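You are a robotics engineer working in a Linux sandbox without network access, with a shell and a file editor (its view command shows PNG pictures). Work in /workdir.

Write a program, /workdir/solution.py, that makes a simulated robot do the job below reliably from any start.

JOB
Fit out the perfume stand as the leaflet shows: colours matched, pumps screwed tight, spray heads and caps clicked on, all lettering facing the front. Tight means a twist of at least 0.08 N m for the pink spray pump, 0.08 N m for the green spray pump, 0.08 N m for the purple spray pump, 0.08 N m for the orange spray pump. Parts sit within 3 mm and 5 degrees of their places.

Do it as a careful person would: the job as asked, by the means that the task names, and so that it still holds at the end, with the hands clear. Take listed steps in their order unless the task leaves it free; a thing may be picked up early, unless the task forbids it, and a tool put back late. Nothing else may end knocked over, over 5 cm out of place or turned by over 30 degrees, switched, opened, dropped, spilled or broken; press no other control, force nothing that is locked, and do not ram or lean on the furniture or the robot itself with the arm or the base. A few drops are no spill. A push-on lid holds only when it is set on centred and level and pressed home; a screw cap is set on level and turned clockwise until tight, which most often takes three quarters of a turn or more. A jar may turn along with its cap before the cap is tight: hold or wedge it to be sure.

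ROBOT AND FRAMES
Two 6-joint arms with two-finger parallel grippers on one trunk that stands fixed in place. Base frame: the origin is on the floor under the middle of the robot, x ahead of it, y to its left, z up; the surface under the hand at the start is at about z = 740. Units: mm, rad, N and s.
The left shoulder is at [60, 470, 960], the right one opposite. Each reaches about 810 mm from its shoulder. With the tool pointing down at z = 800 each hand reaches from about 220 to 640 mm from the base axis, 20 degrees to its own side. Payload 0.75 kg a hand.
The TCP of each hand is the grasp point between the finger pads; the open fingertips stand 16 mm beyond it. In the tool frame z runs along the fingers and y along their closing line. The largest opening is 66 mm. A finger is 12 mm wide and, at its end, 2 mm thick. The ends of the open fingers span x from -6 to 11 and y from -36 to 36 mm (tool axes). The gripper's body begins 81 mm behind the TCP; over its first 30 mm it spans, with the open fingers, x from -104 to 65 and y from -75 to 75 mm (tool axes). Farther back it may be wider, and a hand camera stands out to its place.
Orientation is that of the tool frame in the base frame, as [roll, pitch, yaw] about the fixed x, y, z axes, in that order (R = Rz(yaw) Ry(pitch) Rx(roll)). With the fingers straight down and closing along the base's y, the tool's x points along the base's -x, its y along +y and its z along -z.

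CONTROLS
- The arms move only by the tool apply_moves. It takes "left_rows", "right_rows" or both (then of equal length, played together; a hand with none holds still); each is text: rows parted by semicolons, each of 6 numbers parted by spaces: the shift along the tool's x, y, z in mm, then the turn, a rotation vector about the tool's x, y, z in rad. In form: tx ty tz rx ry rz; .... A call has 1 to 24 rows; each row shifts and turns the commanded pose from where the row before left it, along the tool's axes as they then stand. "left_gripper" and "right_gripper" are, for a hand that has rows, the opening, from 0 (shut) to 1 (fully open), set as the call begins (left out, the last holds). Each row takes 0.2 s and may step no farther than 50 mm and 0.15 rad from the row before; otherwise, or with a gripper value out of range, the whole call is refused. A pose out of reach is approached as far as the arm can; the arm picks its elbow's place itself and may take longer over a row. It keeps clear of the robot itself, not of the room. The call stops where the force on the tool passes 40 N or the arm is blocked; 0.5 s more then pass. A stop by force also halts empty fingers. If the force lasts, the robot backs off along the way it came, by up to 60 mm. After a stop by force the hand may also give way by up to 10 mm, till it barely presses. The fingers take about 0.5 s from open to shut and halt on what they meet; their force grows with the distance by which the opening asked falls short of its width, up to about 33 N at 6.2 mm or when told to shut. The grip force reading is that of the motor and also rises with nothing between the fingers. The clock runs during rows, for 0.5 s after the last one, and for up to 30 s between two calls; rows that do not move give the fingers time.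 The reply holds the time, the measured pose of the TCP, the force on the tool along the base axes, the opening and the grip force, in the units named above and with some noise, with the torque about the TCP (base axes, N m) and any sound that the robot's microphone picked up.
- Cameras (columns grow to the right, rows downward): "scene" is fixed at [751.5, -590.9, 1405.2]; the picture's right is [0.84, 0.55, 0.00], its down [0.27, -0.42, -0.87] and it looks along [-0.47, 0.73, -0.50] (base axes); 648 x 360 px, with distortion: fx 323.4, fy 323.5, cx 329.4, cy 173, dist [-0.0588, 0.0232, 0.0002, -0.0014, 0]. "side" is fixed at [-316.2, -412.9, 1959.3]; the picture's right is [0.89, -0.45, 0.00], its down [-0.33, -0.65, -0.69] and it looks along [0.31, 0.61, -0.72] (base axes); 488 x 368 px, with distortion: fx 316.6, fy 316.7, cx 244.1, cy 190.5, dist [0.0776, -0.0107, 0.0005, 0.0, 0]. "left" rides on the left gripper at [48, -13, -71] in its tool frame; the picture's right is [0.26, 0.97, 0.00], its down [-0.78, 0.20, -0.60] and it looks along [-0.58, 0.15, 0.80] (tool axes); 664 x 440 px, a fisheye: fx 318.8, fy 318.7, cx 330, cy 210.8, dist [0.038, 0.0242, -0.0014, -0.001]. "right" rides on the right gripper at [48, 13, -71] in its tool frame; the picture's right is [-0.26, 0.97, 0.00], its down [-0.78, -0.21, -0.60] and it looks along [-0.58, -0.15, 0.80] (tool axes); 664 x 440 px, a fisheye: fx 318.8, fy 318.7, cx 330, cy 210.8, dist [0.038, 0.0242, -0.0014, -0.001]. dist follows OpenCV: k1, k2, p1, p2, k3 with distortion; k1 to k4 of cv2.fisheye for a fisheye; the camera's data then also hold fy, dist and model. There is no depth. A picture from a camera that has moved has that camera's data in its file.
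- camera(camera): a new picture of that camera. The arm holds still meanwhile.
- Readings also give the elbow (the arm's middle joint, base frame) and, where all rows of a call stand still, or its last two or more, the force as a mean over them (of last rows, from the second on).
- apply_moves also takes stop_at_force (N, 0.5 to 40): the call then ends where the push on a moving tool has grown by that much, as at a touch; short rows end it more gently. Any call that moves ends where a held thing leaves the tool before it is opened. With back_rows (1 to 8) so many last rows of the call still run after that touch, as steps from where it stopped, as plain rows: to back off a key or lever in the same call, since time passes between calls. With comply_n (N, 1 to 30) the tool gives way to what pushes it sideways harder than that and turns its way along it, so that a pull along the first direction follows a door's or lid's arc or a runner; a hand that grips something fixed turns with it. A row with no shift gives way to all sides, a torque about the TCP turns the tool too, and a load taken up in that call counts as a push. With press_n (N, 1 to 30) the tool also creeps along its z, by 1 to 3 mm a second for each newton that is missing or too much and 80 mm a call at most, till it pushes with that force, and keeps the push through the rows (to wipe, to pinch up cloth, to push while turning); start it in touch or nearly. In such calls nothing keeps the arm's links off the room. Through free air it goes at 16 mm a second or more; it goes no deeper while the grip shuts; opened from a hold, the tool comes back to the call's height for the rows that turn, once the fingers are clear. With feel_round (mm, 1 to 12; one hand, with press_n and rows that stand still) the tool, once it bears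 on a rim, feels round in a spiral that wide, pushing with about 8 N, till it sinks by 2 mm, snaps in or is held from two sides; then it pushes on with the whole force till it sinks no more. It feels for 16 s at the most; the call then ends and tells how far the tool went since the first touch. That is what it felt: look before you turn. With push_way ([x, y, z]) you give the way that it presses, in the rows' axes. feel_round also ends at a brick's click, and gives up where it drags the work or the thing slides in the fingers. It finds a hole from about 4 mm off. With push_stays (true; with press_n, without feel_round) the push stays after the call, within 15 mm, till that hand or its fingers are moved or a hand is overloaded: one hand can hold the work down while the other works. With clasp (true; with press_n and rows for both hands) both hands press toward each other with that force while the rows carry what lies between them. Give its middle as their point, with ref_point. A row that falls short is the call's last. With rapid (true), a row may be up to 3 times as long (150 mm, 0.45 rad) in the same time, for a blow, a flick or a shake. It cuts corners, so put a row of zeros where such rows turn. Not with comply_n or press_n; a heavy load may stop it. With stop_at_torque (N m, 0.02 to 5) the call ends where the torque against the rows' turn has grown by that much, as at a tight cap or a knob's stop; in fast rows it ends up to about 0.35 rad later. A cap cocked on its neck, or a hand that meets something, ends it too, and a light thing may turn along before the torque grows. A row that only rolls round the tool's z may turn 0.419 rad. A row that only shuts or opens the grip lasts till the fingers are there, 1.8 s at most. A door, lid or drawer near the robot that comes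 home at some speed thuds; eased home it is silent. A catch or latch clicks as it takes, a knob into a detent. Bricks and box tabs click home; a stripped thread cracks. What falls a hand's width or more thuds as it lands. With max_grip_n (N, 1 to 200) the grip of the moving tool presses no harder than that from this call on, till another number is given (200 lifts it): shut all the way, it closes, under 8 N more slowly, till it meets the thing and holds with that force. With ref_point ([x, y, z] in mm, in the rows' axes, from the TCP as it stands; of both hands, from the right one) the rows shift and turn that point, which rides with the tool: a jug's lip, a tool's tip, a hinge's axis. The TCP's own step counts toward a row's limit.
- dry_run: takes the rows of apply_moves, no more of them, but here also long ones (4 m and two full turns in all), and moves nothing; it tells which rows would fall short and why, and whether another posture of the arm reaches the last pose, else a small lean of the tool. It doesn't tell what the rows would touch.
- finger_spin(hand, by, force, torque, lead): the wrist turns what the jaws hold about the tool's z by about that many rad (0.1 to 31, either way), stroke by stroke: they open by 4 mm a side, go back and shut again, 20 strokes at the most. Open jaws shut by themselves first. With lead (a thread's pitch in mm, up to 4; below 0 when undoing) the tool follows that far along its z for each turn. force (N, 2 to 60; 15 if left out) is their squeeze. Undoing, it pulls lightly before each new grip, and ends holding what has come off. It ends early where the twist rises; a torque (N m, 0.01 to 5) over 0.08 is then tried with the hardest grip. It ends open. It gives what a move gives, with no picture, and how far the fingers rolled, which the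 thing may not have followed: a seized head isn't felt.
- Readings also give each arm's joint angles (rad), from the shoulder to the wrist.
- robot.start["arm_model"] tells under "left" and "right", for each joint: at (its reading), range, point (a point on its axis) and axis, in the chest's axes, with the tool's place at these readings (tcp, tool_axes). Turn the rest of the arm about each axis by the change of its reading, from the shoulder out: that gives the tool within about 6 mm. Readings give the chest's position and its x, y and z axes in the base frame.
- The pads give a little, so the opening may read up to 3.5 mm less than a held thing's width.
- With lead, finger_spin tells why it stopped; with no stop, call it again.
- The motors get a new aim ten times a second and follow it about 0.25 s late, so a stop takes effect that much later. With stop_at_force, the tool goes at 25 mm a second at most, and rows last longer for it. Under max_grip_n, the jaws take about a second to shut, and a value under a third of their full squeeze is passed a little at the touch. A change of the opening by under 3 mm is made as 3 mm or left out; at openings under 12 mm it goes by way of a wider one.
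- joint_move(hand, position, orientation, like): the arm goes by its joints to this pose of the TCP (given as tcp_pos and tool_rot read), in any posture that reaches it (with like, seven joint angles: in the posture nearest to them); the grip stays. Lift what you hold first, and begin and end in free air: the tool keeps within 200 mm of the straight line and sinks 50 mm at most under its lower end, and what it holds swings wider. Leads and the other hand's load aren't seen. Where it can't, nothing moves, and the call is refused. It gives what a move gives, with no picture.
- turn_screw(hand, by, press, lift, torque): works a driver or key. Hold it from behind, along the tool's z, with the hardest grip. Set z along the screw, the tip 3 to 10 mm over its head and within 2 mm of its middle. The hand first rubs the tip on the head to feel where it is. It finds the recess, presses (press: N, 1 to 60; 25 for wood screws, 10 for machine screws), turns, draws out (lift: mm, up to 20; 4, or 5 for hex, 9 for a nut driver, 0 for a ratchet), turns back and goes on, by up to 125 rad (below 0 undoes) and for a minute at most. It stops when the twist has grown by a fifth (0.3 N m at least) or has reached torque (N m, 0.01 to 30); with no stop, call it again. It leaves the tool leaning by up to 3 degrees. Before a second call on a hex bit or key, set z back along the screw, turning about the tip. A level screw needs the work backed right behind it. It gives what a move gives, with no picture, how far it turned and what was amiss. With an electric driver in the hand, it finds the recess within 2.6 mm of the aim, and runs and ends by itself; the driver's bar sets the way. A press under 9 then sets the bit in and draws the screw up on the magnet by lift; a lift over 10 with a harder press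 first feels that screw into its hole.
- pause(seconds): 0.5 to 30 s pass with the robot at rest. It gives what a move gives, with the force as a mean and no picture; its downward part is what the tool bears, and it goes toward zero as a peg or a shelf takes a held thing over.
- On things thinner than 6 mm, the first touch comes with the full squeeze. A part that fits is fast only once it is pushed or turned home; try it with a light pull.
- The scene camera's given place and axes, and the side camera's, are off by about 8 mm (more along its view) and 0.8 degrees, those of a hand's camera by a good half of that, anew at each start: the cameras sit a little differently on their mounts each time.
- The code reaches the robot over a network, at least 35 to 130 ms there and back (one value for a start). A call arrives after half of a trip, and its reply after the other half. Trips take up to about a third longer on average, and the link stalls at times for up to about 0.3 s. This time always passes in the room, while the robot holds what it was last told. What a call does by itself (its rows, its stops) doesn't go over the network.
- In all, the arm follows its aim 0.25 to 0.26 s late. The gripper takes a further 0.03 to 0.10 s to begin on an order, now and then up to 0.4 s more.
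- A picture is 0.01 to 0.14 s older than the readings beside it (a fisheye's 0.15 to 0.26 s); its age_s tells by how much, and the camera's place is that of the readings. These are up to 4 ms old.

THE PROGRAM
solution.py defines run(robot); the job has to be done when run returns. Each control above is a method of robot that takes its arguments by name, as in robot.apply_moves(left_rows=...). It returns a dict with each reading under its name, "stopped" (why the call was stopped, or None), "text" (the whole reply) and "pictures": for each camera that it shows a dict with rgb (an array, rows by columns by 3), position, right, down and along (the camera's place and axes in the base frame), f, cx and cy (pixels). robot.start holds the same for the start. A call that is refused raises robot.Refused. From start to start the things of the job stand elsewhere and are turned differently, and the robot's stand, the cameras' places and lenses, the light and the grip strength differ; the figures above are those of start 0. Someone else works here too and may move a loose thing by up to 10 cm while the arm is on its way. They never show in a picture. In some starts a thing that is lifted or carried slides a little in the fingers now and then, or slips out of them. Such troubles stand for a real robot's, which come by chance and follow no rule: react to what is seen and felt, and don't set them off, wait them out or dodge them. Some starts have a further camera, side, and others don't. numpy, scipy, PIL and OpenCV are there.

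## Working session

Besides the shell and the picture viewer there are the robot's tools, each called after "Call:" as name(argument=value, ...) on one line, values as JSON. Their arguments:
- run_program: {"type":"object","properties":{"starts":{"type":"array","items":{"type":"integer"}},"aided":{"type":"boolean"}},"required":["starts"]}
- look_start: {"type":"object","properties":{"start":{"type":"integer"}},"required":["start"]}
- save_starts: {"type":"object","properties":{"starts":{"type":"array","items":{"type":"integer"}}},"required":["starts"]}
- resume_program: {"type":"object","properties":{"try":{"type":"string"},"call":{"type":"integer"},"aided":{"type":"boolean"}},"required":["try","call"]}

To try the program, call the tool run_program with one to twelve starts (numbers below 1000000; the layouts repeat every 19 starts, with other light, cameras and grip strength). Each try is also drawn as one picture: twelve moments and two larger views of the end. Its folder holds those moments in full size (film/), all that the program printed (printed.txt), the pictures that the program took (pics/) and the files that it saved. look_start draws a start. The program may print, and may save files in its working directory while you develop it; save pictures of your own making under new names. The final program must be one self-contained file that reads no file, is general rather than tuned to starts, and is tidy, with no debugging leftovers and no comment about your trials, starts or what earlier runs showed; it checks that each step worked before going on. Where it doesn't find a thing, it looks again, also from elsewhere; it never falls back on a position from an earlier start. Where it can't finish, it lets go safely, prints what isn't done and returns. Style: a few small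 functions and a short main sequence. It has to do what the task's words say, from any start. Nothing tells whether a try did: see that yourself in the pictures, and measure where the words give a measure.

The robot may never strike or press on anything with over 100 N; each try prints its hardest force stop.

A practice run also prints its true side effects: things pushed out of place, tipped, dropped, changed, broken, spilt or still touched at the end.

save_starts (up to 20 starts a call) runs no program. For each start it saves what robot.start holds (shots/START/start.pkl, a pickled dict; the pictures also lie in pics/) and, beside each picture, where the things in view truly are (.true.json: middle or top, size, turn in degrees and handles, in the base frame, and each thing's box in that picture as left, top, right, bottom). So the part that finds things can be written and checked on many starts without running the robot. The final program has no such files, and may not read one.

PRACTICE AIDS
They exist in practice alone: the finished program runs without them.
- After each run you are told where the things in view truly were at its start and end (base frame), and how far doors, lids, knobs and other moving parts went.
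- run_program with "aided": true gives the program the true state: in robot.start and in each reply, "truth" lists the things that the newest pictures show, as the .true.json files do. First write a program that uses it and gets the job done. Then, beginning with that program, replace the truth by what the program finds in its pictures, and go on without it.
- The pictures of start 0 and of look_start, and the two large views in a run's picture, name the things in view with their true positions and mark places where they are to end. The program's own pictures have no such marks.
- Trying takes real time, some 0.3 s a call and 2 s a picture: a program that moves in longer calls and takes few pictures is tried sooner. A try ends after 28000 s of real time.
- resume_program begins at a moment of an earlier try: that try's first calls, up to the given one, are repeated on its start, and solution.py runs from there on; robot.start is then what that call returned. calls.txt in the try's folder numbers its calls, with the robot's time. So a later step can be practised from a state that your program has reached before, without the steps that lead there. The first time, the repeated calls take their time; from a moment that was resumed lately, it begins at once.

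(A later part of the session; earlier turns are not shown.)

Call:
run_program(starts=[209,211,214,216,217,218,219,220,221,223,224,227], aided=true)

```text
start 209: the program ran to its end; ended at 1087 s after 673 calls; force stops 0; side effects: none; picture: runs/031_start209/film.png
truly, at the start (base frame, mm): tester stand middle [395.0, 93.0, 755.0], turned 110.0 degrees; pink perfume bottle middle [543.0, 400.0, 775.0], turned -121.0 degrees; green perfume bottle middle [356.0, 369.0, 783.0], turned -77.0 degrees; purple perfume bottle middle [480.0, 330.0, 783.0], turned 9.0 degrees; orange perfume bottle middle [368.0, 310.0, 783.0], turned -134.0 degrees; name plate middle [315.0, 358.0, 760.0], turned -91.0 degrees; pink spray pump middle [490.0, -138.0, 791.0], turned -90.0 degrees; pink spray head middle [350.0, -228.0, 755.0], turned -90.0 degrees; pink perfume cap middle [415.0, -183.0, 767.0], turned -90.0 degrees; green spray pump middle [490.0, -228.0, 791.0], turned -90.0 degrees; green spray head middle [350.0, -93.0, 755.0], turned -90.0 degrees; green perfume cap middle [415.0, -138.0, 767.0], turned -90.0 degrees; purple spray pump middle [490.0, -93.0, 791.0], turned -90.0 degrees; purple spray head middle [350.0, -182.0, 755.0], turned -90.0 degrees; purple perfume cap middle [415.0, -228.0, 767.0], turned -90.0 degrees; orange spray pump middle [490.0, -183.0, 791.0], turned -90.0 degrees
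truly, at the end (base frame, mm): tester stand middle [395.0, 93.0, 755.0], turned 110.0 degrees; pink perfume bottle middle [413.0, 8.0, 785.0], turned 109.0 degrees; green perfume bottle middle [394.0, 62.0, 785.0], turned 109.0 degrees; purple perfume bottle middle [376.0, 116.0, 785.0], turned 110.0 degrees; orange perfume bottle middle [356.0, 169.0, 785.0], turned 108.0 degrees; name plate middle [423.0, 102.0, 772.0], turned 109.0 degrees; pink spray pump middle [413.0, 8.0, 798.0], turned 94.0 degrees; pink perfume cap middle [413.0, 8.0, 829.0], turned -98.0 degrees; green spray pump middle [394.0, 62.0, 798.0], turned 124.0 degrees; green perfume cap middle [394.0, 62.0, 829.0], turned -97.0 degrees; purple spray pump middle [376.0, 116.0, 798.0], turned 128.0 degrees; purple perfume cap middle [376.0, 116.0, 829.0], turned -7.0 degrees; orange spray pump middle [356.0, 169.0, 798.0], turned 169.0 degrees; orange perfume cap middle [356.0, 169.0, 829.0], turned -61.0 degrees; bottle board middle [399.0, 357.0, 748.0], turned -91.0 degrees; blue towel middle [426.0, -636.0, 745.0], its own corners [[420.0, -691.0, 748.0], [291.0, -805.0, 743.0], [533.0, -807.0, 743.0], [579.0, -509.0, 743.0]], 72% lying open
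Not done: nothing

start 211: the program ran to its end; ended at 1670 s after 1041 calls; force stops 0; side effects: none; picture: runs/031_start211/film.png
truly, at the start (base frame, mm): tester stand middle [498.0, 52.0, 755.0], turned 85.0 degrees; pink perfume bottle middle [642.0, 319.0, 775.0], turned -39.0 degrees; green perfume bottle middle [379.0, 408.0, 756.0], turned 121.0 degrees; purple perfume bottle middle [544.0, 229.0, 783.0], turned -68.0 degrees; orange perfume bottle middle [447.0, 218.0, 783.0], turned -4.0 degrees; name plate middle [362.0, 268.0, 760.0], turned -89.0 degrees; pink spray pump middle [540.0, -187.0, 791.0], turned -90.0 degrees; pink spray head middle [400.0, -278.0, 755.0], turned -90.0 degrees; pink perfume cap middle [465.0, -233.0, 767.0], turned -90.0 degrees; green spray pump middle [540.0, -278.0, 791.0], turned -90.0 degrees; green spray head middle [400.0, -143.0, 755.0], turned -90.0 degrees; green perfume cap middle [465.0, -188.0, 767.0], turned -90.0 degrees; purple spray pump middle [540.0, -143.0, 791.0], turned -90.0 degrees; purple spray head middle [400.0, -233.0, 755.0], turned -90.0 degrees; purple perfume cap middle [481.0, -294.0, 761.0], turned 149.0 degrees; orange spray pump middle [540.0, -233.0, 791.0], turned -90.0 degrees
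truly, at the end (base frame, mm): tester stand middle [498.0, 52.0, 755.0], turned 85.0 degrees; pink perfume bottle middle [479.0, -32.0, 785.0], turned 85.0 degrees; green perfume bottle middle [484.0, 25.0, 785.0], turned 85.0 degrees; purple perfume bottle middle [490.0, 81.0, 785.0], turned 85.0 degrees; orange perfume bottle middle [495.0, 139.0, 785.0], turned 85.0 degrees; name plate middle [527.0, 49.0, 772.0], turned 85.0 degrees; pink spray pump middle [479.0, -32.0, 798.0], turned 103.0 degrees; pink perfume cap middle [479.0, -32.0, 829.0], turned -106.0 degrees; green spray pump middle [484.0, 25.0, 798.0], turned 158.0 degrees; green perfume cap middle [484.0, 25.0, 829.0], turned -109.0 degrees; purple spray pump middle [490.0, 81.0, 798.0], turned 146.0 degrees; purple perfume cap middle [490.0, 81.0, 829.0], turned 68.0 degrees; orange spray pump middle [495.0, 139.0, 798.0], turned 179.0 degrees; orange perfume cap middle [495.0, 139.0, 829.0], turned -35.0 degrees; blue towel middle [476.0, -686.0, 745.0], its own corners [[470.0, -741.0, 748.0], [341.0, -855.0, 743.0], [583.0, -857.0, 743.0], [629.0, -559.0, 743.0]], 72% lying open; bottle board middle [447.0, 270.0, 748.0], turned -89.0 degrees
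the green bottle does not go into its seat
the green bottle does not go into its seat
Not done: nothing

start 214: the program ran to its end; ended at 1548 s after 1007 calls; force stops 1, the hardest at 40 N; side effects: none; picture: runs/031_start214/film.png
truly, at the start (base frame, mm): tester stand middle [367.0, 44.0, 755.0], turned -95.0 degrees; pink perfume bottle middle [490.0, 370.0, 756.0], turned 100.0 degrees; green perfume bottle middle [280.0, 343.0, 783.0], turned -80.0 degrees; purple perfume bottle middle [425.0, 235.0, 783.0], turned 143.0 degrees; orange perfume bottle middle [278.0, 187.0, 756.0], turned -24.0 degrees; name plate middle [236.0, 309.0, 760.0], turned -91.0 degrees; pink spray pump middle [384.0, -175.0, 791.0], turned -88.0 degrees; pink spray head middle [236.0, -276.0, 755.0], turned -38.0 degrees; pink perfume cap middle [310.0, -222.0, 767.0], turned -88.0 degrees; green spray pump middle [387.0, -265.0, 791.0], turned -88.0 degrees; green spray head middle [243.0, -134.0, 755.0], turned -88.0 degrees; green perfume cap middle [309.0, -177.0, 767.0], turned -88.0 degrees; purple spray pump middle [383.0, -130.0, 791.0], turned -88.0 degrees; purple spray head middle [245.0, -224.0, 755.0], turned -88.0 degrees; purple perfume cap middle [312.0, -267.0, 767.0], turned -88.0 degrees; orange spray pump middle [385.0, -220.0, 791.0], turned -88.0 degrees
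truly, at the end (base frame, mm): tester stand middle [367.0, 44.0, 755.0], turned -95.0 degrees; pink perfume bottle middle [384.0, 128.0, 785.0], turned -95.0 degrees; green perfume bottle middle [379.0, 71.0, 785.0], turned -95.0 degrees; purple perfume bottle middle [375.0, 14.0, 785.0], turned -95.0 degrees; orange perfume bottle middle [371.0, -42.0, 785.0], turned -95.0 degrees; name plate middle [338.0, 47.0, 772.0], turned -95.0 degrees; pink spray pump middle [384.0, 128.0, 798.0], turned 152.0 degrees; pink perfume cap middle [384.0, 128.0, 829.0], turned -126.0 degrees; green perfume cap middle [379.0, 71.0, 829.0], turned -149.0 degrees; purple spray pump middle [375.0, 14.0, 798.0], turned 104.0 degrees; purple perfume cap middle [375.0, 14.0, 829.0], turned -86.0 degrees; orange spray pump middle [371.0, -42.0, 798.0], turned 104.0 degrees; orange perfume cap middle [371.0, -42.0, 829.0], turned -90.0 degrees; blue towel middle [326.0, -686.0, 745.0], its own corners [[320.0, -741.0, 748.0], [191.0, -855.0, 743.0], [433.0, -857.0, 743.0], [479.0, -559.0, 743.0]], 72% lying open; bottle board middle [320.0, 309.0, 748.0], turned -91.0 degrees; pump board middle [319.0, -190.0, 771.0], turned -92.0 degrees
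the left arm was stopped in row 3 (left hand): the force on the tool passed its limit at 40 N (the readings are from after the stop); the commanded pose is now the measured one
the pink bottle does not go into its rest
the pink bottle does not go into its rest
the pink bottle does not go into its rest
the pink bottle does not go into its rest
the pink bottle does not go into its rest
the pink bottle does not go into its rest
the pink bottle does not go into its rest
the pink bottle does not go into its rest
the pink bottle does not go into its rest
the pink bottle does not go into its rest
the pink bottle does not go into its rest
the pink bottle does not go into its rest
the right hand did not get to its place
the purple head is not where it was
things are not as they seemed
the purple cap is not where it was
the orange cap is not where it was
Not done: nothing

start 216: the program ran to its end; ended at 1217 s after 734 calls; force stops 0; side effects: none; picture: runs/031_start216/film.png
truly, at the start (base frame, mm): tester stand middle [413.0, 46.0, 755.0], turned -83.0 degrees; pink perfume bottle middle [519.0, 353.0, 783.0], turned 125.0 degrees; green perfume bottle middle [465.0, 271.0, 783.0], turned -88.0 degrees; purple perfume bottle middle [582.0, 318.0, 756.0], turned -136.0 degrees; orange perfume bottle middle [394.0, 267.0, 783.0], turned -74.0 degrees; name plate middle [335.0, 290.0, 760.0], turned -90.0 degrees; pink spray pump middle [488.0, -182.0, 791.0], turned -90.0 degrees; pink spray head middle [348.0, -271.0, 755.0], turned -90.0 degrees; pink perfume cap middle [413.0, -227.0, 767.0], turned -90.0 degrees; green spray pump middle [488.0, -272.0, 791.0], turned -90.0 degrees; green spray head middle [349.0, -136.0, 755.0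], turned -90.0 degrees; green perfume cap middle [413.0, -182.0, 767.0], turned -90.0 degrees; purple spray pump middle [489.0, -137.0, 791.0], turned -90.0 degrees; purple spray head middle [348.0, -226.0, 755.0], turned -90.0 degrees; purple perfume cap middle [413.0, -272.0, 767.0], turned -90.0 degrees; orange spray pump middle [488.0, -227.0, 791.0], turned -90.0 degrees
truly, at the end (base frame, mm): tester stand middle [413.0, 46.0, 755.0], turned -83.0 degrees; pink perfume bottle middle [413.0, 132.0, 785.0], turned -83.0 degrees; green perfume bottle middle [420.0, 75.0, 785.0], turned -83.0 degrees; purple perfume bottle middle [427.0, 18.0, 785.0], turned -84.0 degrees; orange perfume bottle middle [434.0, -38.0, 785.0], turned -83.0 degrees; name plate middle [384.0, 42.0, 772.0], turned -83.0 degrees; pink spray pump middle [413.0, 132.0, 798.0], turned 173.0 degrees; pink perfume cap middle [413.0, 132.0, 829.0], turned -125.0 degrees; green spray pump middle [420.0, 75.0, 798.0], turned 79.0 degrees; green perfume cap middle [420.0, 75.0, 829.0], turned -127.0 degrees; purple spray pump middle [427.0, 18.0, 798.0], turned 96.0 degrees; purple perfume cap middle [427.0, 18.0, 829.0], turned -115.0 degrees; orange spray pump middle [434.0, -38.0, 798.0], turned 105.0 degrees; orange perfume cap middle [434.0, -38.0, 829.0], turned -85.0 degrees; blue towel middle [426.0, -686.0, 745.0], its own corners [[420.0, -741.0, 748.0], [291.0, -855.0, 743.0], [533.0, -857.0, 743.0], [579.0, -559.0, 743.0]], 72% lying open; bottle board middle [419.0, 290.0, 748.0], turned -90.0 degrees
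things are not as they seemed
Not done: nothing

start 217: the program ran to its end; ended at 1210 s after 751 calls; force stops 0; side effects: none; picture: runs/031_start217/film.png
truly, at the start (base frame, mm): tester stand middle [427.0, 81.0, 755.0], turned -74.0 degrees; pink perfume bottle middle [608.0, 402.0, 775.0], turned -72.0 degrees; green perfume bottle middle [404.0, 401.0, 783.0], turned -104.0 degrees; purple perfume bottle middle [509.0, 216.0, 756.0], turned 94.0 degrees; orange perfume bottle middle [404.0, 266.0, 783.0], turned 111.0 degrees; name plate middle [331.0, 339.0, 760.0], turned -89.0 degrees; pink spray pump middle [490.0, -137.0, 791.0], turned -90.0 degrees; pink spray head middle [366.0, -238.0, 755.0], turned 59.0 degrees; pink perfume cap middle [415.0, -182.0, 767.0], turned -90.0 degrees; green spray pump middle [490.0, -227.0, 791.0], turned -90.0 degrees; green spray head middle [350.0, -92.0, 755.0], turned -90.0 degrees; green perfume cap middle [415.0, -137.0, 767.0], turned -90.0 degrees; purple spray pump middle [490.0, -92.0, 791.0], turned -90.0 degrees; purple spray head middle [350.0, -182.0, 755.0], turned -90.0 degrees; purple perfume cap middle [415.0, -227.0, 767.0], turned -90.0 degrees; orange spray pump middle [490.0, -182.0, 791.0], turned -90.0 degrees
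truly, at the end (base frame, mm): tester stand middle [427.0, 81.0, 755.0], turned -74.0 degrees; pink perfume bottle middle [413.0, 167.0, 785.0], turned -74.0 degrees; green perfume bottle middle [429.0, 112.0, 785.0], turned -74.0 degrees; purple perfume bottle middle [445.0, 56.0, 785.0], turned -74.0 degrees; orange perfume bottle middle [461.0, 2.0, 785.0], turned -75.0 degrees; name plate middle [399.0, 74.0, 772.0], turned -74.0 degrees; pink spray pump middle [413.0, 167.0, 798.0], turned 168.0 degrees; pink perfume cap middle [413.0, 167.0, 829.0], turned -68.0 degrees; green spray pump middle [429.0, 112.0, 798.0], turned 165.0 degrees; green perfume cap middle [429.0, 112.0, 829.0], turned -103.0 degrees; purple spray pump middle [445.0, 56.0, 798.0], turned 93.0 degrees; purple perfume cap middle [445.0, 56.0, 829.0], turned -10.0 degrees; orange spray pump middle [461.0, 2.0, 798.0], turned 106.0 degrees; orange perfume cap middle [461.0, 2.0, 829.0], turned -97.0 degrees; bottle board middle [417.0, 341.0, 748.0], turned -89.0 degrees; blue towel middle [426.0, -636.0, 745.0], its own corners [[421.0, -691.0, 748.0], [291.0, -805.0, 743.0], [533.0, -807.0, 743.0], [579.0, -509.0, 743.0]], 72% lying open
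the left hand did not get to its place
Not done: nothing

start 218: the program ran to its end; ended at 1399 s after 920 calls; force stops 0; side effects: none; picture: runs/031_start218/film.png
truly, at the start (base frame, mm): tester stand middle [475.0, 56.0, 755.0], turned -98.0 degrees; pink perfume bottle middle [639.0, 304.0, 775.0], turned 159.0 degrees; green perfume bottle middle [422.0, 346.0, 783.0], turned 11.0 degrees; purple perfume bottle middle [602.0, 220.0, 756.0], turned 49.0 degrees; orange perfume bottle middle [429.0, 280.0, 783.0], turned -107.0 degrees; name plate middle [366.0, 326.0, 760.0], turned -100.0 degrees; pink spray pump middle [483.0, -172.0, 761.0], turned -142.0 degrees; pink spray head middle [394.0, -261.0, 755.0], turned -160.0 degrees; pink perfume cap middle [444.0, -214.0, 767.0], turned -92.0 degrees; green spray pump middle [518.0, -261.0, 791.0], turned -92.0 degrees; green spray head middle [382.0, -122.0, 755.0], turned -92.0 degrees; green perfume cap middle [446.0, -169.0, 767.0], turned -92.0 degrees; purple spray pump middle [522.0, -126.0, 791.0], turned -92.0 degrees; purple spray head middle [379.0, -212.0, 755.0], turned -92.0 degrees; purple perfume cap middle [443.0, -259.0, 767.0], turned -92.0 degrees; orange spray pump middle [519.0, -216.0, 791.0], turned -92.0 degrees
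truly, at the end (base frame, mm): tester stand middle [475.0, 56.0, 755.0], turned -98.0 degrees; pink perfume bottle middle [499.0, 139.0, 785.0], turned -98.0 degrees; green perfume bottle middle [489.0, 82.0, 785.0], turned -98.0 degrees; purple perfume bottle middle [482.0, 26.0, 785.0], turned -98.0 degrees; orange perfume bottle middle [473.0, -31.0, 785.0], turned -98.0 degrees; name plate middle [446.0, 59.0, 772.0], turned -98.0 degrees; pink spray pump middle [499.0, 139.0, 798.0], turned -83.0 degrees; pink perfume cap middle [499.0, 139.0, 829.0], turned -55.0 degrees; green spray pump middle [489.0, 82.0, 798.0], turned 158.0 degrees; green perfume cap middle [489.0, 82.0, 829.0], turned -109.0 degrees; purple spray pump middle [482.0, 26.0, 798.0], turned 111.0 degrees; purple perfume cap middle [482.0, 26.0, 829.0], turned -19.0 degrees; orange spray pump middle [473.0, -31.0, 798.0], turned 108.0 degrees; orange perfume cap middle [473.0, -31.0, 829.0], turned -94.0 degrees; bottle board middle [446.0, 313.0, 748.0], turned -100.0 degrees; blue towel middle [476.0, -686.0, 745.0], its own corners [[471.0, -741.0, 748.0], [341.0, -855.0, 743.0], [583.0, -857.0, 743.0], [629.0, -558.0, 743.0]], 72% lying open
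Not done: nothing

start 219: the program ran to its end; ended at 1178 s after 710 calls; force stops 0; side effects: none; picture: runs/031_start219/film.png
truly, at the start (base frame, mm): tester stand middle [316.0, 55.0, 755.0], turned -140.0 degrees; pink perfume bottle middle [401.0, 330.0, 783.0], turned 121.0 degrees; green perfume bottle middle [291.0, 401.0, 756.0], turned 167.0 degrees; purple perfume bottle middle [445.0, 247.0, 756.0], turned -89.0 degrees; orange perfume bottle middle [242.0, 300.0, 783.0], turned 79.0 degrees; name plate middle [209.0, 286.0, 760.0], turned -92.0 degrees; pink spray pump middle [390.0, -187.0, 791.0], turned -90.0 degrees; pink spray head middle [250.0, -277.0, 755.0], turned -90.0 degrees; pink perfume cap middle [315.0, -232.0, 767.0], turned -90.0 degrees; green spray pump middle [390.0, -277.0, 791.0], turned -90.0 degrees; green spray head middle [250.0, -142.0, 755.0], turned -90.0 degrees; green perfume cap middle [315.0, -187.0, 767.0], turned -90.0 degrees; purple spray pump middle [356.0, -111.0, 753.0], turned 156.0 degrees; purple spray head middle [250.0, -232.0, 755.0], turned -90.0 degrees; purple perfume cap middle [315.0, -277.0, 767.0], turned -90.0 degrees; orange spray pump middle [390.0, -232.0, 791.0], turned -90.0 degrees
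truly, at the end (base frame, mm): tester stand middle [316.0, 55.0, 755.0], turned -140.0 degrees; pink perfume bottle middle [388.0, 101.0, 785.0], turned -140.0 degrees; green perfume bottle middle [345.0, 64.0, 785.0], turned -140.0 degrees; purple perfume bottle middle [301.0, 28.0, 785.0], turned -140.0 degrees; orange perfume bottle middle [258.0, -9.0, 785.0], turned -140.0 degrees; name plate middle [297.0, 77.0, 772.0], turned -140.0 degrees; pink perfume cap middle [388.0, 101.0, 829.0], turned -126.0 degrees; green perfume cap middle [345.0, 64.0, 829.0], turned -113.0 degrees; purple perfume cap middle [301.0, 28.0, 829.0], turned -54.0 degrees; orange perfume cap middle [258.0, -9.0, 829.0], turned -76.0 degrees; blue towel middle [326.0, -686.0, 745.0], its own corners [[321.0, -741.0, 748.0], [191.0, -855.0, 743.0], [433.0, -857.0, 743.0], [479.0, -559.0, 743.0]], 72% lying open; bottle board middle [294.0, 283.0, 748.0], turned -92.0 degrees; pump board middle [318.0, -211.0, 771.0], turned -91.0 degrees
Not done: nothing

start 220: the program ran to its end; ended at 1407 s after 875 calls; force stops 0; side effects: none; picture: runs/031_start220/film.png
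truly, at the start (base frame, mm): tester stand middle [452.0, 92.0, 755.0], turned 102.0 degrees; pink perfume bottle middle [643.0, 391.0, 775.0], turned 45.0 degrees; green perfume bottle middle [376.0, 419.0, 783.0], turned -176.0 degrees; purple perfume bottle middle [491.0, 254.0, 756.0], turned -153.0 degrees; orange perfume bottle middle [383.0, 301.0, 783.0], turned -142.0 degrees; name plate middle [313.0, 327.0, 760.0], turned -74.0 degrees; pink spray pump middle [474.0, -141.0, 791.0], turned -91.0 degrees; pink spray head middle [333.0, -229.0, 755.0], turned -91.0 degrees; pink perfume cap middle [398.0, -185.0, 767.0], turned -91.0 degrees; green spray pump middle [473.0, -231.0, 791.0], turned -91.0 degrees; green spray head middle [335.0, -94.0, 755.0], turned -91.0 degrees; green perfume cap middle [399.0, -140.0, 767.0], turned -91.0 degrees; purple spray pump middle [447.0, -92.0, 763.0], turned -113.0 degrees; purple spray head middle [333.0, -184.0, 755.0], turned -91.0 degrees; purple perfume cap middle [398.0, -230.0, 767.0], turned -91.0 degrees; orange spray pump middle [473.0, -186.0, 791.0], turned -91.0 degrees
truly, at the end (base frame, mm): tester stand middle [452.0, 92.0, 755.0], turned 102.0 degrees; pink perfume bottle middle [459.0, 6.0, 785.0], turned 102.0 degrees; green perfume bottle middle [447.0, 62.0, 785.0], turned 101.0 degrees; purple perfume bottle middle [436.0, 118.0, 785.0], turned 102.0 degrees; orange perfume bottle middle [424.0, 173.0, 785.0], turned 102.0 degrees; name plate middle [481.0, 98.0, 772.0], turned 102.0 degrees; pink spray pump middle [459.0, 6.0, 798.0], turned 90.0 degrees; pink perfume cap middle [459.0, 6.0, 829.0], turned -112.0 degrees; green spray pump middle [447.0, 62.0, 798.0], turned 84.0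 degrees; green perfume cap middle [447.0, 62.0, 829.0], turned -118.0 degrees; purple spray pump middle [436.0, 118.0, 798.0], turned -94.0 degrees; purple perfume cap middle [436.0, 118.0, 829.0], turned -93.0 degrees; orange spray pump middle [424.0, 173.0, 798.0], turned 175.0 degrees; orange perfume cap middle [424.0, 173.0, 829.0], turned -37.0 degrees; bottle board middle [394.0, 352.0, 748.0], turned -74.0 degrees; blue towel middle [426.0, -636.0, 745.0], its own corners [[420.0, -691.0, 748.0], [291.0, -805.0, 743.0], [533.0, -807.0, 743.0], [579.0, -509.0, 743.0]], 72% lying open
the purple head has slid to the fingertips
Not done: nothing

start 221: the program ran to its end; ended at 1213 s after 785 calls; force stops 0; side effects: none; picture: runs/031_start221/film.png
truly, at the start (base frame, mm): tester stand middle [408.0, -43.0, 755.0], turned -103.0 degrees; pink perfume bottle middle [659.0, 238.0, 775.0], turned 107.0 degrees; green perfume bottle middle [415.0, 231.0, 783.0], turned -149.0 degrees; purple perfume bottle middle [476.0, 246.0, 783.0], turned -127.0 degrees; orange perfume bottle middle [355.0, 204.0, 783.0], turned -59.0 degrees; name plate middle [303.0, 200.0, 760.0], turned -94.0 degrees; pink spray pump middle [490.0, -287.0, 791.0], turned -90.0 degrees; pink spray head middle [350.0, -377.0, 755.0], turned -90.0 degrees; pink perfume cap middle [415.0, -332.0, 767.0], turned -90.0 degrees; green spray pump middle [490.0, -377.0, 791.0], turned -90.0 degrees; green spray head middle [336.0, -228.0, 755.0], turned -66.0 degrees; green perfume cap middle [415.0, -287.0, 767.0], turned -90.0 degrees; purple spray pump middle [490.0, -243.0, 791.0], turned -90.0 degrees; purple spray head middle [338.0, -346.0, 755.0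], turned -33.0 degrees; purple perfume cap middle [415.0, -377.0, 767.0], turned -90.0 degrees; orange spray pump middle [490.0, -332.0, 791.0], turned -90.0 degrees
truly, at the end (base frame, mm): tester stand middle [408.0, -44.0, 755.0], turned -103.0 degrees; pink perfume bottle middle [437.0, 37.0, 785.0], turned -102.0 degrees; green perfume bottle middle [424.0, -19.0, 785.0], turned -103.0 degrees; purple perfume bottle middle [412.0, -74.0, 785.0], turned -104.0 degrees; orange perfume bottle middle [399.0, -129.0, 785.0], turned -104.0 degrees; name plate middle [379.0, -38.0, 772.0], turned -103.0 degrees; pink perfume cap middle [437.0, 37.0, 829.0], turned 12.0 degrees; green spray pump middle [424.0, -19.0, 798.0], turned 138.0 degrees; green perfume cap middle [424.0, -19.0, 829.0], turned -95.0 degrees; purple spray pump middle [412.0, -74.0, 798.0], turned 109.0 degrees; purple perfume cap middle [412.0, -74.0, 829.0], turned -60.0 degrees; orange perfume cap middle [399.0, -129.0, 829.0], turned -61.0 degrees; pump board middle [418.0, -312.0, 771.0], turned -90.0 degrees; blue towel middle [426.0, -786.0, 745.0], its own corners [[420.0, -841.0, 748.0], [291.0, -955.0, 743.0], [533.0, -957.0, 743.0], [579.0, -659.0, 743.0]], 72% lying open; bottle board middle [388.0, 194.0, 748.0], turned -94.0 degrees
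things are not as they seemed
Not done: nothing

start 223: the program ran to its end; ended at 1194 s after 798 calls; force stops 0; side effects: none; picture: runs/031_start223/film.png
truly, at the start (base frame, mm): tester stand middle [456.0, -11.0, 755.0], turned -79.0 degrees; pink perfume bottle middle [578.0, 122.0, 775.0], turned 130.0 degrees; green perfume bottle middle [451.0, 381.0, 756.0], turned 22.0 degrees; purple perfume bottle middle [668.0, 286.0, 775.0], turned 108.0 degrees; orange perfume bottle middle [423.0, 223.0, 783.0], turned -164.0 degrees; name plate middle [385.0, 240.0, 760.0], turned -90.0 degrees; pink spray pump middle [540.0, -237.0, 791.0], turned -90.0 degrees; pink spray head middle [400.0, -327.0, 755.0], turned -90.0 degrees; pink perfume cap middle [465.0, -282.0, 767.0], turned -90.0 degrees; green spray pump middle [540.0, -327.0, 791.0], turned -90.0 degrees; green spray head middle [400.0, -192.0, 755.0], turned -90.0 degrees; green perfume cap middle [465.0, -237.0, 767.0], turned -90.0 degrees; purple spray pump middle [540.0, -192.0, 791.0], turned -90.0 degrees; purple spray head middle [400.0, -282.0, 755.0], turned -90.0 degrees; purple perfume cap middle [465.0, -327.0, 767.0], turned -90.0 degrees; orange spray pump middle [540.0, -282.0, 791.0], turned -90.0 degrees
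truly, at the end (base frame, mm): tester stand middle [456.0, -11.0, 755.0], turned -79.0 degrees; pink perfume bottle middle [450.0, 76.0, 785.0], turned -79.0 degrees; green perfume bottle middle [461.0, 19.0, 785.0], turned -79.0 degrees; purple perfume bottle middle [473.0, -37.0, 785.0], turned -78.0 degrees; orange perfume bottle middle [484.0, -92.0, 785.0], turned -79.0 degrees; name plate middle [428.0, -17.0, 772.0], turned -79.0 degrees; pink spray pump middle [450.0, 76.0, 798.0], turned 160.0 degrees; pink perfume cap middle [450.0, 76.0, 829.0], turned -115.0 degrees; green spray pump middle [461.0, 19.0, 798.0], turned 132.0 degrees; green perfume cap middle [461.0, 19.0, 829.0], turned -17.0 degrees; purple spray pump middle [473.0, -37.0, 798.0], turned 103.0 degrees; purple perfume cap middle [473.0, -37.0, 829.0], turned -64.0 degrees; orange spray pump middle [484.0, -92.0, 798.0], turned 112.0 degrees; orange perfume cap middle [484.0, -92.0, 829.0], turned -166.0 degrees; blue towel middle [476.0, -736.0, 745.0], its own corners [[470.0, -791.0, 748.0], [341.0, -905.0, 743.0], [583.0, -907.0, 743.0], [629.0, -609.0, 743.0]], 72% lying open; pump board middle [470.0, -259.0, 771.0], turned -91.0 degrees
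Not done: nothing

start 224: the program ran to its end; ended at 1795 s after 1087 calls; force stops 0; side effects: none; picture: runs/031_start224/film.png
truly, at the start (base frame, mm): tester stand middle [512.0, 140.0, 755.0], turned -105.0 degrees; pink perfume bottle middle [572.0, 391.0, 783.0], turned 131.0 degrees; green perfume bottle middle [436.0, 464.0, 783.0], turned -70.0 degrees; purple perfume bottle middle [637.0, 382.0, 756.0], turned -100.0 degrees; orange perfume bottle middle [465.0, 341.0, 783.0], turned 143.0 degrees; name plate middle [395.0, 396.0, 760.0], turned -83.0 degrees; pink spray pump middle [540.0, -88.0, 791.0], turned -90.0 degrees; pink spray head middle [381.0, -197.0, 755.0], turned -116.0 degrees; pink perfume cap middle [465.0, -133.0, 767.0], turned -90.0 degrees; green spray pump middle [540.0, -178.0, 791.0], turned -90.0 degrees; green spray head middle [400.0, -43.0, 755.0], turned -90.0 degrees; green perfume cap middle [465.0, -88.0, 767.0], turned -90.0 degrees; purple spray pump middle [540.0, -43.0, 791.0], turned -90.0 degrees; purple spray head middle [400.0, -133.0, 755.0], turned -90.0 degrees; purple perfume cap middle [465.0, -178.0, 767.0], turned -90.0 degrees; orange spray pump middle [540.0, -133.0, 791.0], turned -90.0 degrees
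truly, at the end (base frame, mm): tester stand middle [512.0, 140.0, 755.0], turned -105.0 degrees; pink perfume bottle middle [544.0, 220.0, 785.0], turned -105.0 degrees; green perfume bottle middle [529.0, 165.0, 785.0], turned -105.0 degrees; purple perfume bottle middle [516.0, 109.0, 785.0], turned -105.0 degrees; orange perfume bottle middle [501.0, 54.0, 785.0], turned -105.0 degrees; name plate middle [484.0, 147.0, 772.0], turned -105.0 degrees; pink spray pump middle [544.0, 220.0, 798.0], turned 112.0 degrees; pink perfume cap middle [544.0, 220.0, 829.0], turned -31.0 degrees; green spray pump middle [529.0, 165.0, 798.0], turned 139.0 degrees; green perfume cap middle [529.0, 165.0, 829.0], turned -31.0 degrees; purple spray pump middle [516.0, 109.0, 798.0], turned 61.0 degrees; purple perfume cap middle [516.0, 109.0, 829.0], turned -45.0 degrees; orange spray pump middle [501.0, 54.0, 798.0], turned 63.0 degrees; orange spray head middle [401.0, -88.0, 755.0], turned -90.0 degrees; orange perfume cap middle [466.0, -43.0, 767.0], turned -90.0 degrees; bottle board middle [478.0, 407.0, 748.0], turned -83.0 degrees
the purple bottle is not where it was
the left arm was stopped in row 12 (left hand): the held thing left the tool; the commanded pose is now the measured one
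the left arm was stopped in row 7 (left hand): the held thing left the tool; the commanded pose is now the measured one
the left arm was stopped in row 8 (left hand): the held thing left the tool; the commanded pose is now the measured one
the left arm was stopped in row 8 (left hand): the held thing left the tool; the commanded pose is now the measured one
the left arm was stopped in row 7 (left hand): the held thing left the tool; the commanded pose is now the measured one
the left arm was stopped in row 8 (left hand): the held thing left the tool; the commanded pose is now the measured one
the left arm was stopped in row 8 (left hand): the held thing left the tool; the commanded pose is now the measured one
the left arm was stopped in row 8 (left hand): the held thing left the tool; the commanded pose is now the measured one
the purple head does not go into its seat
Not done: orange pump, orange head, orange cap

start 227: the program ran to its end; ended at 1275 s after 815 calls; force stops 0; side effects: none; picture: runs/031_start227/film.png
truly, at the start (base frame, mm): tester stand middle [344.0, -81.0, 755.0], turned 159.0 degrees; pink perfume bottle middle [472.0, 82.0, 775.0], turned 165.0 degrees; green perfume bottle middle [327.0, 84.0, 756.0], turned 82.0 degrees; purple perfume bottle middle [510.0, 283.0, 756.0], turned -69.0 degrees; orange perfume bottle middle [336.0, 240.0, 783.0], turned 128.0 degrees; name plate middle [263.0, 215.0, 760.0], turned -95.0 degrees; pink spray pump middle [432.0, -278.0, 791.0], turned -89.0 degrees; pink spray head middle [294.0, -371.0, 755.0], turned -89.0 degrees; pink perfume cap middle [358.0, -325.0, 767.0], turned -89.0 degrees; green spray pump middle [434.0, -368.0, 791.0], turned -89.0 degrees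; green spray head middle [283.0, -228.0, 755.0], turned -137.0 degrees; green perfume cap middle [357.0, -280.0, 767.0], turned -89.0 degrees; purple spray pump middle [432.0, -233.0, 791.0], turned -89.0 degrees; purple spray head middle [293.0, -326.0, 755.0], turned -89.0 degrees; purple perfume cap middle [359.0, -370.0, 767.0], turned -89.0 degrees; orange spray pump middle [433.0, -323.0, 791.0], turned -89.0 degrees
truly, at the end (base frame, mm): tester stand middle [344.0, -81.0, 755.0], turned 159.0 degrees; pink perfume bottle middle [420.0, -122.0, 785.0], turned 158.0 degrees; green perfume bottle middle [367.0, -101.0, 785.0], turned 159.0 degrees; purple perfume bottle middle [314.0, -80.0, 785.0], turned 159.0 degrees; orange perfume bottle middle [261.0, -60.0, 785.0], turned 157.0 degrees; name plate middle [355.0, -54.0, 772.0], turned 159.0 degrees; pink spray pump middle [420.0, -122.0, 798.0], turned 111.0 degrees; pink perfume cap middle [420.0, -122.0, 829.0], turned -104.0 degrees; green spray pump middle [367.0, -101.0, 798.0], turned 127.0 degrees; green perfume cap middle [367.0, -101.0, 829.0], turned -69.0 degrees; purple spray pump middle [314.0, -80.0, 798.0], turned 116.0 degrees; purple perfume cap middle [314.0, -80.0, 829.0], turned -55.0 degrees; orange spray pump middle [261.0, -60.0, 798.0], turned 124.0 degrees; orange perfume cap middle [261.0, -60.0, 829.0], turned 164.0 degrees; pump board middle [360.0, -303.0, 771.0], turned -89.0 degrees; blue towel middle [376.0, -786.0, 745.0], its own corners [[370.0, -841.0, 748.0], [241.0, -955.0, 743.0], [483.0, -957.0, 743.0], [529.0, -659.0, 743.0]], 72% lying open
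the orange bottle does not go into its seat
the purple cap is not where it was
Not done: nothing
```

```bash
cd /workdir; grep -n -E "SCREW|stroke|TROUBLE|TEXT" runs/031_start224/trace.txt | cut -c1-200 | awk '/orange/{n++} n>=1' | head -70
```

```text
308:c520 t921 v113 SCREW orange pump left 4
315:c532 t950 v115 stroke 303.37 0.05 18.10 [-0.71 -0.61 -2.36] 
321:c542 t969 v115 stroke 571.34 0.04 18.50 [-1.28  0.19 -2.29] 
322:c544 t972 v115 SCREW orange pump left 4
337:c564 t1002 v117 stroke 592.57 0.11 18.90 [-0.59  0.79 -1.58] 
338:c566 t1005 v117 SCREW orange pump left 4
345:c576 t1024 v119 stroke 628.53 0.14 18.60 [ 0.05 -0.17 -1.11] 
346:c578 t1028 v119 SCREW orange pump left 4
353:c588 t1048 v121 stroke 689.94 0.06 18.60 [-1.21 -0.67 -0.54] 
354:c590 t1051 v121 SCREW orange pump left 4
361:c600 t1071 v123 TEXT stopped in row 12 (left hand): the held thing left the tool; the commanded pose is now the measured one stopped in row 12 (left hand): the held thing left the tool; the comman
362:c600 t1071 v123 TROUBLE the left arm was stopped in row 12 (left hand): the held thing left the tool; the commanded pose is now the measured one 
363:c603 t1075 v123 SCREW orange pump left 4
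371:c614 t1095 v125 stroke 893.90 0.12 18.60 [-0.61  0.97 -1.34] 
372:c616 t1098 v125 SCREW orange pump left 4
379:c626 t1115 v127 TEXT stopped in row 7 (left hand): the held thing left the tool; the commanded pose is now the measured one stopped in row 7 (left hand): the held thing left the tool; the commande
380:c626 t1115 v127 TROUBLE the left arm was stopped in row 7 (left hand): the held thing left the tool; the commanded pose is now the measured one 
381:c629 t1119 v127 SCREW orange pump left 5
391:c643 t1142 v129 TEXT stopped in row 8 (left hand): the held thing left the tool; the commanded pose is now the measured one stopped in row 8 (left hand): the held thing left the tool; the commande
392:c643 t1142 v129 TROUBLE the left arm was stopped in row 8 (left hand): the held thing left the tool; the commanded pose is now the measured one 
393:c646 t1146 v129 SCREW orange pump left 7
400:c656 t1164 v131 TEXT stopped in row 8 (left hand): the held thing left the tool; the commanded pose is now the measured one stopped in row 8 (left hand): the held thing left the tool; the commande
401:c656 t1164 v131 TROUBLE the left arm was stopped in row 8 (left hand): the held thing left the tool; the commanded pose is now the measured one 
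402:c659 t1169 v131 SCREW orange pump left 7
409:c669 t1186 v133 TEXT stopped in row 7 (left hand): the held thing left the tool; the commanded pose is now the measured one stopped in row 7 (left hand): the held thing left the tool; the commande
410:c669 t1186 v133 TROUBLE the left arm was stopped in row 7 (left hand): the held thing left the tool; the commanded pose is now the measured one 
411:c672 t1191 v133 SCREW orange pump left 7
418:c682 t1210 v135 TEXT stopped in row 8 (left hand): the held thing left the tool; the commanded pose is now the measured one stopped in row 8 (left hand): the held thing left the tool; the commande
419:c682 t1210 v135 TROUBLE the left arm was stopped in row 8 (left hand): the held thing left the tool; the commanded pose is now the measured one 
420:c685 t1214 v135 SCREW orange pump left 7
427:c695 t1232 v137 TEXT stopped in row 8 (left hand): the held thing left the tool; the commanded pose is now the measured one stopped in row 8 (left hand): the held thing left the tool; the commande
428:c695 t1232 v137 TROUBLE the left arm was stopped in row 8 (left hand): the held thing left the tool; the commanded pose is now the measured one 
429:c698 t1236 v137 SCREW orange pump left 7
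436:c708 t1254 v139 TEXT stopped in row 8 (left hand): the held thing left the tool; the commanded pose is now the measured one stopped in row 8 (left hand): the held thing left the tool; the commande
437:c708 t1254 v139 TROUBLE the left arm was stopped in row 8 (left hand): the held thing left the tool; the commanded pose is now the measured one 
465:c753 t1323 v147 TEXT None heard: snap
483:c778 t1354 v152 TEXT None heard: snap
537:c862 t1456 v169 TROUBLE the purple head does not go into its seat 
560:c908 t1521 v180 TEXT None heard: snap
591:c955 t1594 v188 TEXT None heard: snap
622:c1002 t1664 v196 TEXT None heard: snap
653:c1049 t1735 v204 TEXT None heard: snap
```

```bash
cd /workdir && awk '/TRANSFER pink bottle/{n++} n>=1' runs/031_start214/trace.txt | cut -c1-190 | head -90
```

```text
c61 t136 v29 TRANSFER pink bottle left lean [0.16 0.  ] False [604.55 520.2  755.9 ]
c65 t143 v31 locate pink bottle [-0.39 -0.1  -1.79] [-0.11 -0.24  0.03] 1.98
c67 t146 v31 lead [ 6.1  -0.51 20.85]
c68 t147 v31 glide [-10.63   1.56 -15.75] [ 1.67 -1.37  0.24]
c69 t148 v31 glide [-2.37  3.4  -8.18] [-0.71 -0.83 -0.84]
c70 t150 v31 grip 31.40 22.10
c74 t160 v32 hold pink bottle [ 0.57  0.29 -1.23] [-0.21  6.37  0.28] [0.16 0.07 0.07 0.03 0.07 0.04 0.04 0.07 0.04] 212 31.40
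c76 t162 v33 hold pink bottle [-0.21  0.19 10.09] [ -0.11 -18.31   0.55] [0.12 0.07 0.07 0.04 0.16 0.   0.05 0.18 0.05] 215 31.40
c77 t164 v33 TEXT stopped in row 3 (left hand): the force on the tool passed its limit at 40 N (the readings are from after the stop); the commanded pose is now the measured one stopped in r
c77 t164 v33 TROUBLE the left arm was stopped in row 3 (left hand): the force on the tool passed its limit at 40 N (the readings are from after the stop); the commanded pose is now the measu
c82 t170 v34 hold pink bottle [-0.78 -0.22  5.51] [ 0.49 -2.15 -0.4 ] [0.22 0.05 0.06 0.12 0.07 0.05 0.12 0.04 0.04] 208 31.30
c84 t172 v35 hold pink bottle [ 0.68 -0.02  4.57] [ 0.01  1.87 -0.2 ] [0.19 0.06 0.07 0.1  0.05 0.06 0.09 0.05 0.05] 210 31.30
c85 t173 v35 lead [ 3.66 -0.03 28.48]
c86 t175 v35 glide [ -6.32  -0.17 -23.96] [ 5.63  0.49 15.69]
c86 t175 v35 TROUBLE the pink bottle does not go into its rest 
c91 t181 v36 hold pink bottle [ 1.52  0.1  -1.14] [ 0.07  1.94 -0.04] [0.21 0.08 0.08 0.1  0.09 0.07 0.08 0.11 0.12] 215 31.30
c93 t182 v37 hold pink bottle [ 1.5   0.12 -1.14] [0.04 1.99 0.  ] [0.2  0.08 0.08 0.11 0.1  0.07 0.06 0.1  0.06] 215 31.30
c94 t183 v37 lead [ 2.2  -0.09 23.83]
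c95 t185 v37 glide [ -6.45   2.07 -19.37] [ 6.68 -0.01 14.69]
c95 t185 v37 TROUBLE the pink bottle does not go into its rest 
c100 t190 v38 hold pink bottle [ 1.81 -0.1  -2.01] [0.   2.08 0.23] [0.2  0.06 0.06 0.09 0.08 0.03 0.06 0.12 0.08] 215 31.40
c102 t192 v39 hold pink bottle [ 1.74 -0.06 -1.98] [-0.09  1.86  0.3 ] [0.18 0.09 0.04 0.08 0.09 0.04 0.05 0.09 0.07] 216 31.40
c103 t193 v39 lead [ 4.24 -1.03 23.27]
c104 t194 v39 glide [ -8.45   1.84 -18.8 ] [ 4.83 -1.29 14.08]
c104 t194 v39 TROUBLE the pink bottle does not go into its rest 
c109 t203 v40 hold pink bottle [ 1.71 -0.1  -1.68] [-0.39  2.56  0.36] [0.2  0.06 0.08 0.09 0.12 0.08 0.07 0.12 0.07] 217 31.40
c111 t205 v41 hold pink bottle [ 1.69 -0.06 -1.52] [-0.47  2.68  0.45] [0.21 0.06 0.09 0.11 0.09 0.09 0.08 0.12 0.07] 217 31.40
c112 t206 v41 lead [ 4.27  0.44 22.67]
c113 t207 v41 glide [ -8.17  -2.58 -18.09] [ 5.95  1.52 12.24]
c113 t207 v41 TROUBLE the pink bottle does not go into its rest 
c119 t218 v42 hold pink bottle [-0.66  0.27  2.29] [ 0.38 -7.52 -0.27] [0.22 0.13 0.09 0.14 0.13 0.07 0.13 0.05 0.06] 211 31.40
c121 t219 v43 hold pink bottle [-0.72  0.21  2.37] [ 0.46 -7.6  -0.36] [0.22 0.14 0.09 0.13 0.14 0.06 0.15 0.01 0.04] 210 31.40
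c122 t220 v43 lead [ 2.63  1.04 22.24]
c123 t222 v43 glide [ -5.06  -3.33 -17.72] [ 5.03  1.36 12.25]
c123 t222 v43 TROUBLE the pink bottle does not go into its rest 
c128 t229 v44 hold pink bottle [ 0.8  -0.58 -1.9 ] [-0.03 -1.79 -0.23] [0.21 0.09 0.02 0.11 0.03 0.04 0.04 0.04 0.05] 213 31.40
c130 t231 v45 hold pink bottle [ 0.94 -0.53 -2.52] [ 0.1  -2.2  -0.25] [0.2  0.08 0.04 0.1  0.01 0.04 0.05 0.02 0.05] 216 31.40
c131 t232 v45 lead [ 1.76  0.24 20.96]
c132 t233 v45 glide [ -5.78  -2.76 -16.48] [ 3.67  1.22 11.34]
c132 t233 v45 TROUBLE the pink bottle does not go into its rest 
c137 t241 v46 hold pink bottle [ 0.89  0.14 -1.9 ] [ 0.18  0.43 -0.03] [0.19 0.07 0.09 0.1  0.06 0.1  0.09 0.11 0.13] 218 31.40
c139 t242 v47 hold pink bottle [ 0.63  0.03 -0.83] [ 0.06  1.13 -0.24] [0.2  0.07 0.07 0.1  0.05 0.1  0.09 0.1  0.13] 215 31.40
c140 t243 v47 lead [ 2.71 -0.04 20.7 ]
c141 t245 v47 glide [ -8.13   0.75 -15.26] [ 5.3   0.28 10.89]
c141 t245 v47 TROUBLE the pink bottle does not go into its rest 
c146 t252 v48 hold pink bottle [ 1.48  0.27 -2.56] [ 0.23  4.61 -0.14] [0.2  0.13 0.12 0.09 0.12 0.11 0.09 0.13 0.12] 217 31.40
c148 t253 v49 hold pink bottle [ 1.72  0.33 -3.42] [ 0.21  4.13 -0.24] [0.22 0.14 0.13 0.09 0.15 0.15 0.1  0.13 0.15] 220 31.40
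c149 t254 v49 lead [ 2.83  0.08 19.83]
c150 t256 v49 glide [ -8.07  -0.65 -14.38] [ 5.25 -0.25  8.96]
c150 t256 v49 TROUBLE the pink bottle does not go into its rest 
c155 t264 v50 hold pink bottle [ 2.91 -0.1  -6.34] [-0.49  5.05  0.51] [0.21 0.13 0.13 0.09 0.09 0.13 0.11 0.07 0.11] 222 31.40
c157 t266 v51 hold pink bottle [ 2.88 -0.05 -6.33] [-0.48  4.9   0.47] [0.18 0.07 0.13 0.09 0.09 0.1  0.1  0.07 0.09] 221 31.40
c158 t267 v51 lead [ 2.11 -0.72 18.92]
c159 t268 v51 glide [ -7.5    1.42 -13.4 ] [3.51 0.8  7.44]
c160 t270 v51 glide [ -4.54  -2.68 -15.32] [5.28 1.1  9.96]
c160 t270 v51 TROUBLE the pink bottle does not go into its rest 
c165 t276 v52 hold pink bottle [0.48 0.27 1.32] [-0.09  4.    0.17] [0.17 0.08 0.12 0.12 0.08 0.17 0.15 0.12 0.15] 211 31.50
c167 t277 v53 hold pink bottle [ 1.32  0.36 -0.15] [-0.17 17.76  1.17] [0.17 0.08 0.11 0.11 0.06 0.19 0.14 0.11 0.12] 211 31.50
c168 t278 v53 lead [ 2.16 -0.7  18.37]
c169 t279 v53 glide [ -7.41   0.25 -12.9 ] [ 0.5  -1.51  2.37]
c170 t281 v53 glide [ -1.72   1.41 -10.34] [ 2.38 -0.92  8.82]
c170 t281 v53 TROUBLE the pink bottle does not go into its rest 
c175 t289 v54 hold pink bottle [-0.71 -0.48  1.92] [ 0.03 -2.25 -0.18] [0.23 0.1  0.2  0.13 0.18 0.17 0.18 0.17 0.15] 206 31.40
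c177 t291 v55 hold pink bottle [-0.75 -0.48  2.  ] [ 0.03 -2.27 -0.16] [0.23 0.14 0.22 0.12 0.18 0.17 0.18 0.16 0.14] 206 31.40
c178 t292 v55 lead [ 1.64 -0.62 16.76]
c179 t293 v55 glide [ -6.95   1.59 -11.28] [1.91 0.14 2.09]
c180 t294 v55 glide [ -3.09  -0.29 -10.02] [ 4.2  -0.01  7.86]
c180 t294 v55 TROUBLE the pink bottle does not go into its rest 
c185 t302 v56 hold pink bottle [ 0.26 -0.11 -0.76] [-0.02 -0.41  0.02] [0.18 0.03 0.04 0.05 0.05 0.05 0.05 0.05 0.03] 213 31.40
c187 t304 v57 hold pink bottle [-0.03  0.47  0.13] [-0.13 -1.45  0.48] [0.14 0.02 0.01 0.05 0.03 0.04 0.04 0.06 0.02] 210 31.40
c188 t305 v57 lead [ 1.75  0.82 16.46]
c189 t306 v57 glide [ -6.68  -3.21 -10.96] [ 0.52 -1.75  1.5 ]
c190 t308 v57 glide [-1.95  3.02 -9.46] [ 2.38 -0.56  7.57]
c190 t308 v57 TROUBLE the pink bottle does not go into its rest 
c195 t314 v58 hold pink bottle [ 0.08 -0.54 -0.57] [-0.68 13.92  1.52] [0.16 0.13 0.18 0.13 0.04 0.16 0.12 0.03 0.1 ] 207 31.40
c197 t316 v59 hold pink bottle [ 0.   -0.53 -0.56] [-0.68 14.01  1.55] [0.18 0.13 0.18 0.14 0.06 0.16 0.12 0.06 0.09] 206 31.40
c198 t317 v59 lead [ 3.14  0.16 18.7 ]
c199 t318 v59 glide [ -8.56   0.7  -13.25] [2.9  0.58 0.62]
c200 t319 v59 glide [-3.89 -1.92 -8.53] [4.5  0.67 7.22]
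c201 t320 v59 glide [-4.73 -0.72 -7.62] [5.27 0.71 5.58]
c202 t322 v59 push 2 4.63 (-4.30 0.70 32.70) 0
c216 t346 v64 identify pink bottle ([420.59 520.57 740.42] [-0. -0.  1.]) [ 0.13 -1.   -0.75 -0.41]
c219 t354 v65 inspect purple bottle True [  0.    -1.46 -11.45  -0.37]
c222 t364 v66 inspect purple bottle True [  0.    -1.46 -11.45  -1.37]
c222 t364 v66 plan 1.50
c222 t364 v66 TRANSFER purple bottle left lean [5.11 5.  ] True [373.13  15.24 750.  ]
c227 t372 v68 locate purple bottle [-0.34 -0.18 -0.27] [-0.08 -0.12 -0.87] 2.00
c229 t375 v68 lead [ 0.72 -0.79 17.55]
c230 t376 v68 glide [ -1.99   3.92 -12.63] [ 1.2  -1.18  1.03]
c231 t377 v68 glide [-2.16  1.83 -8.97] [-0.2  -0.38 -0.75]
```

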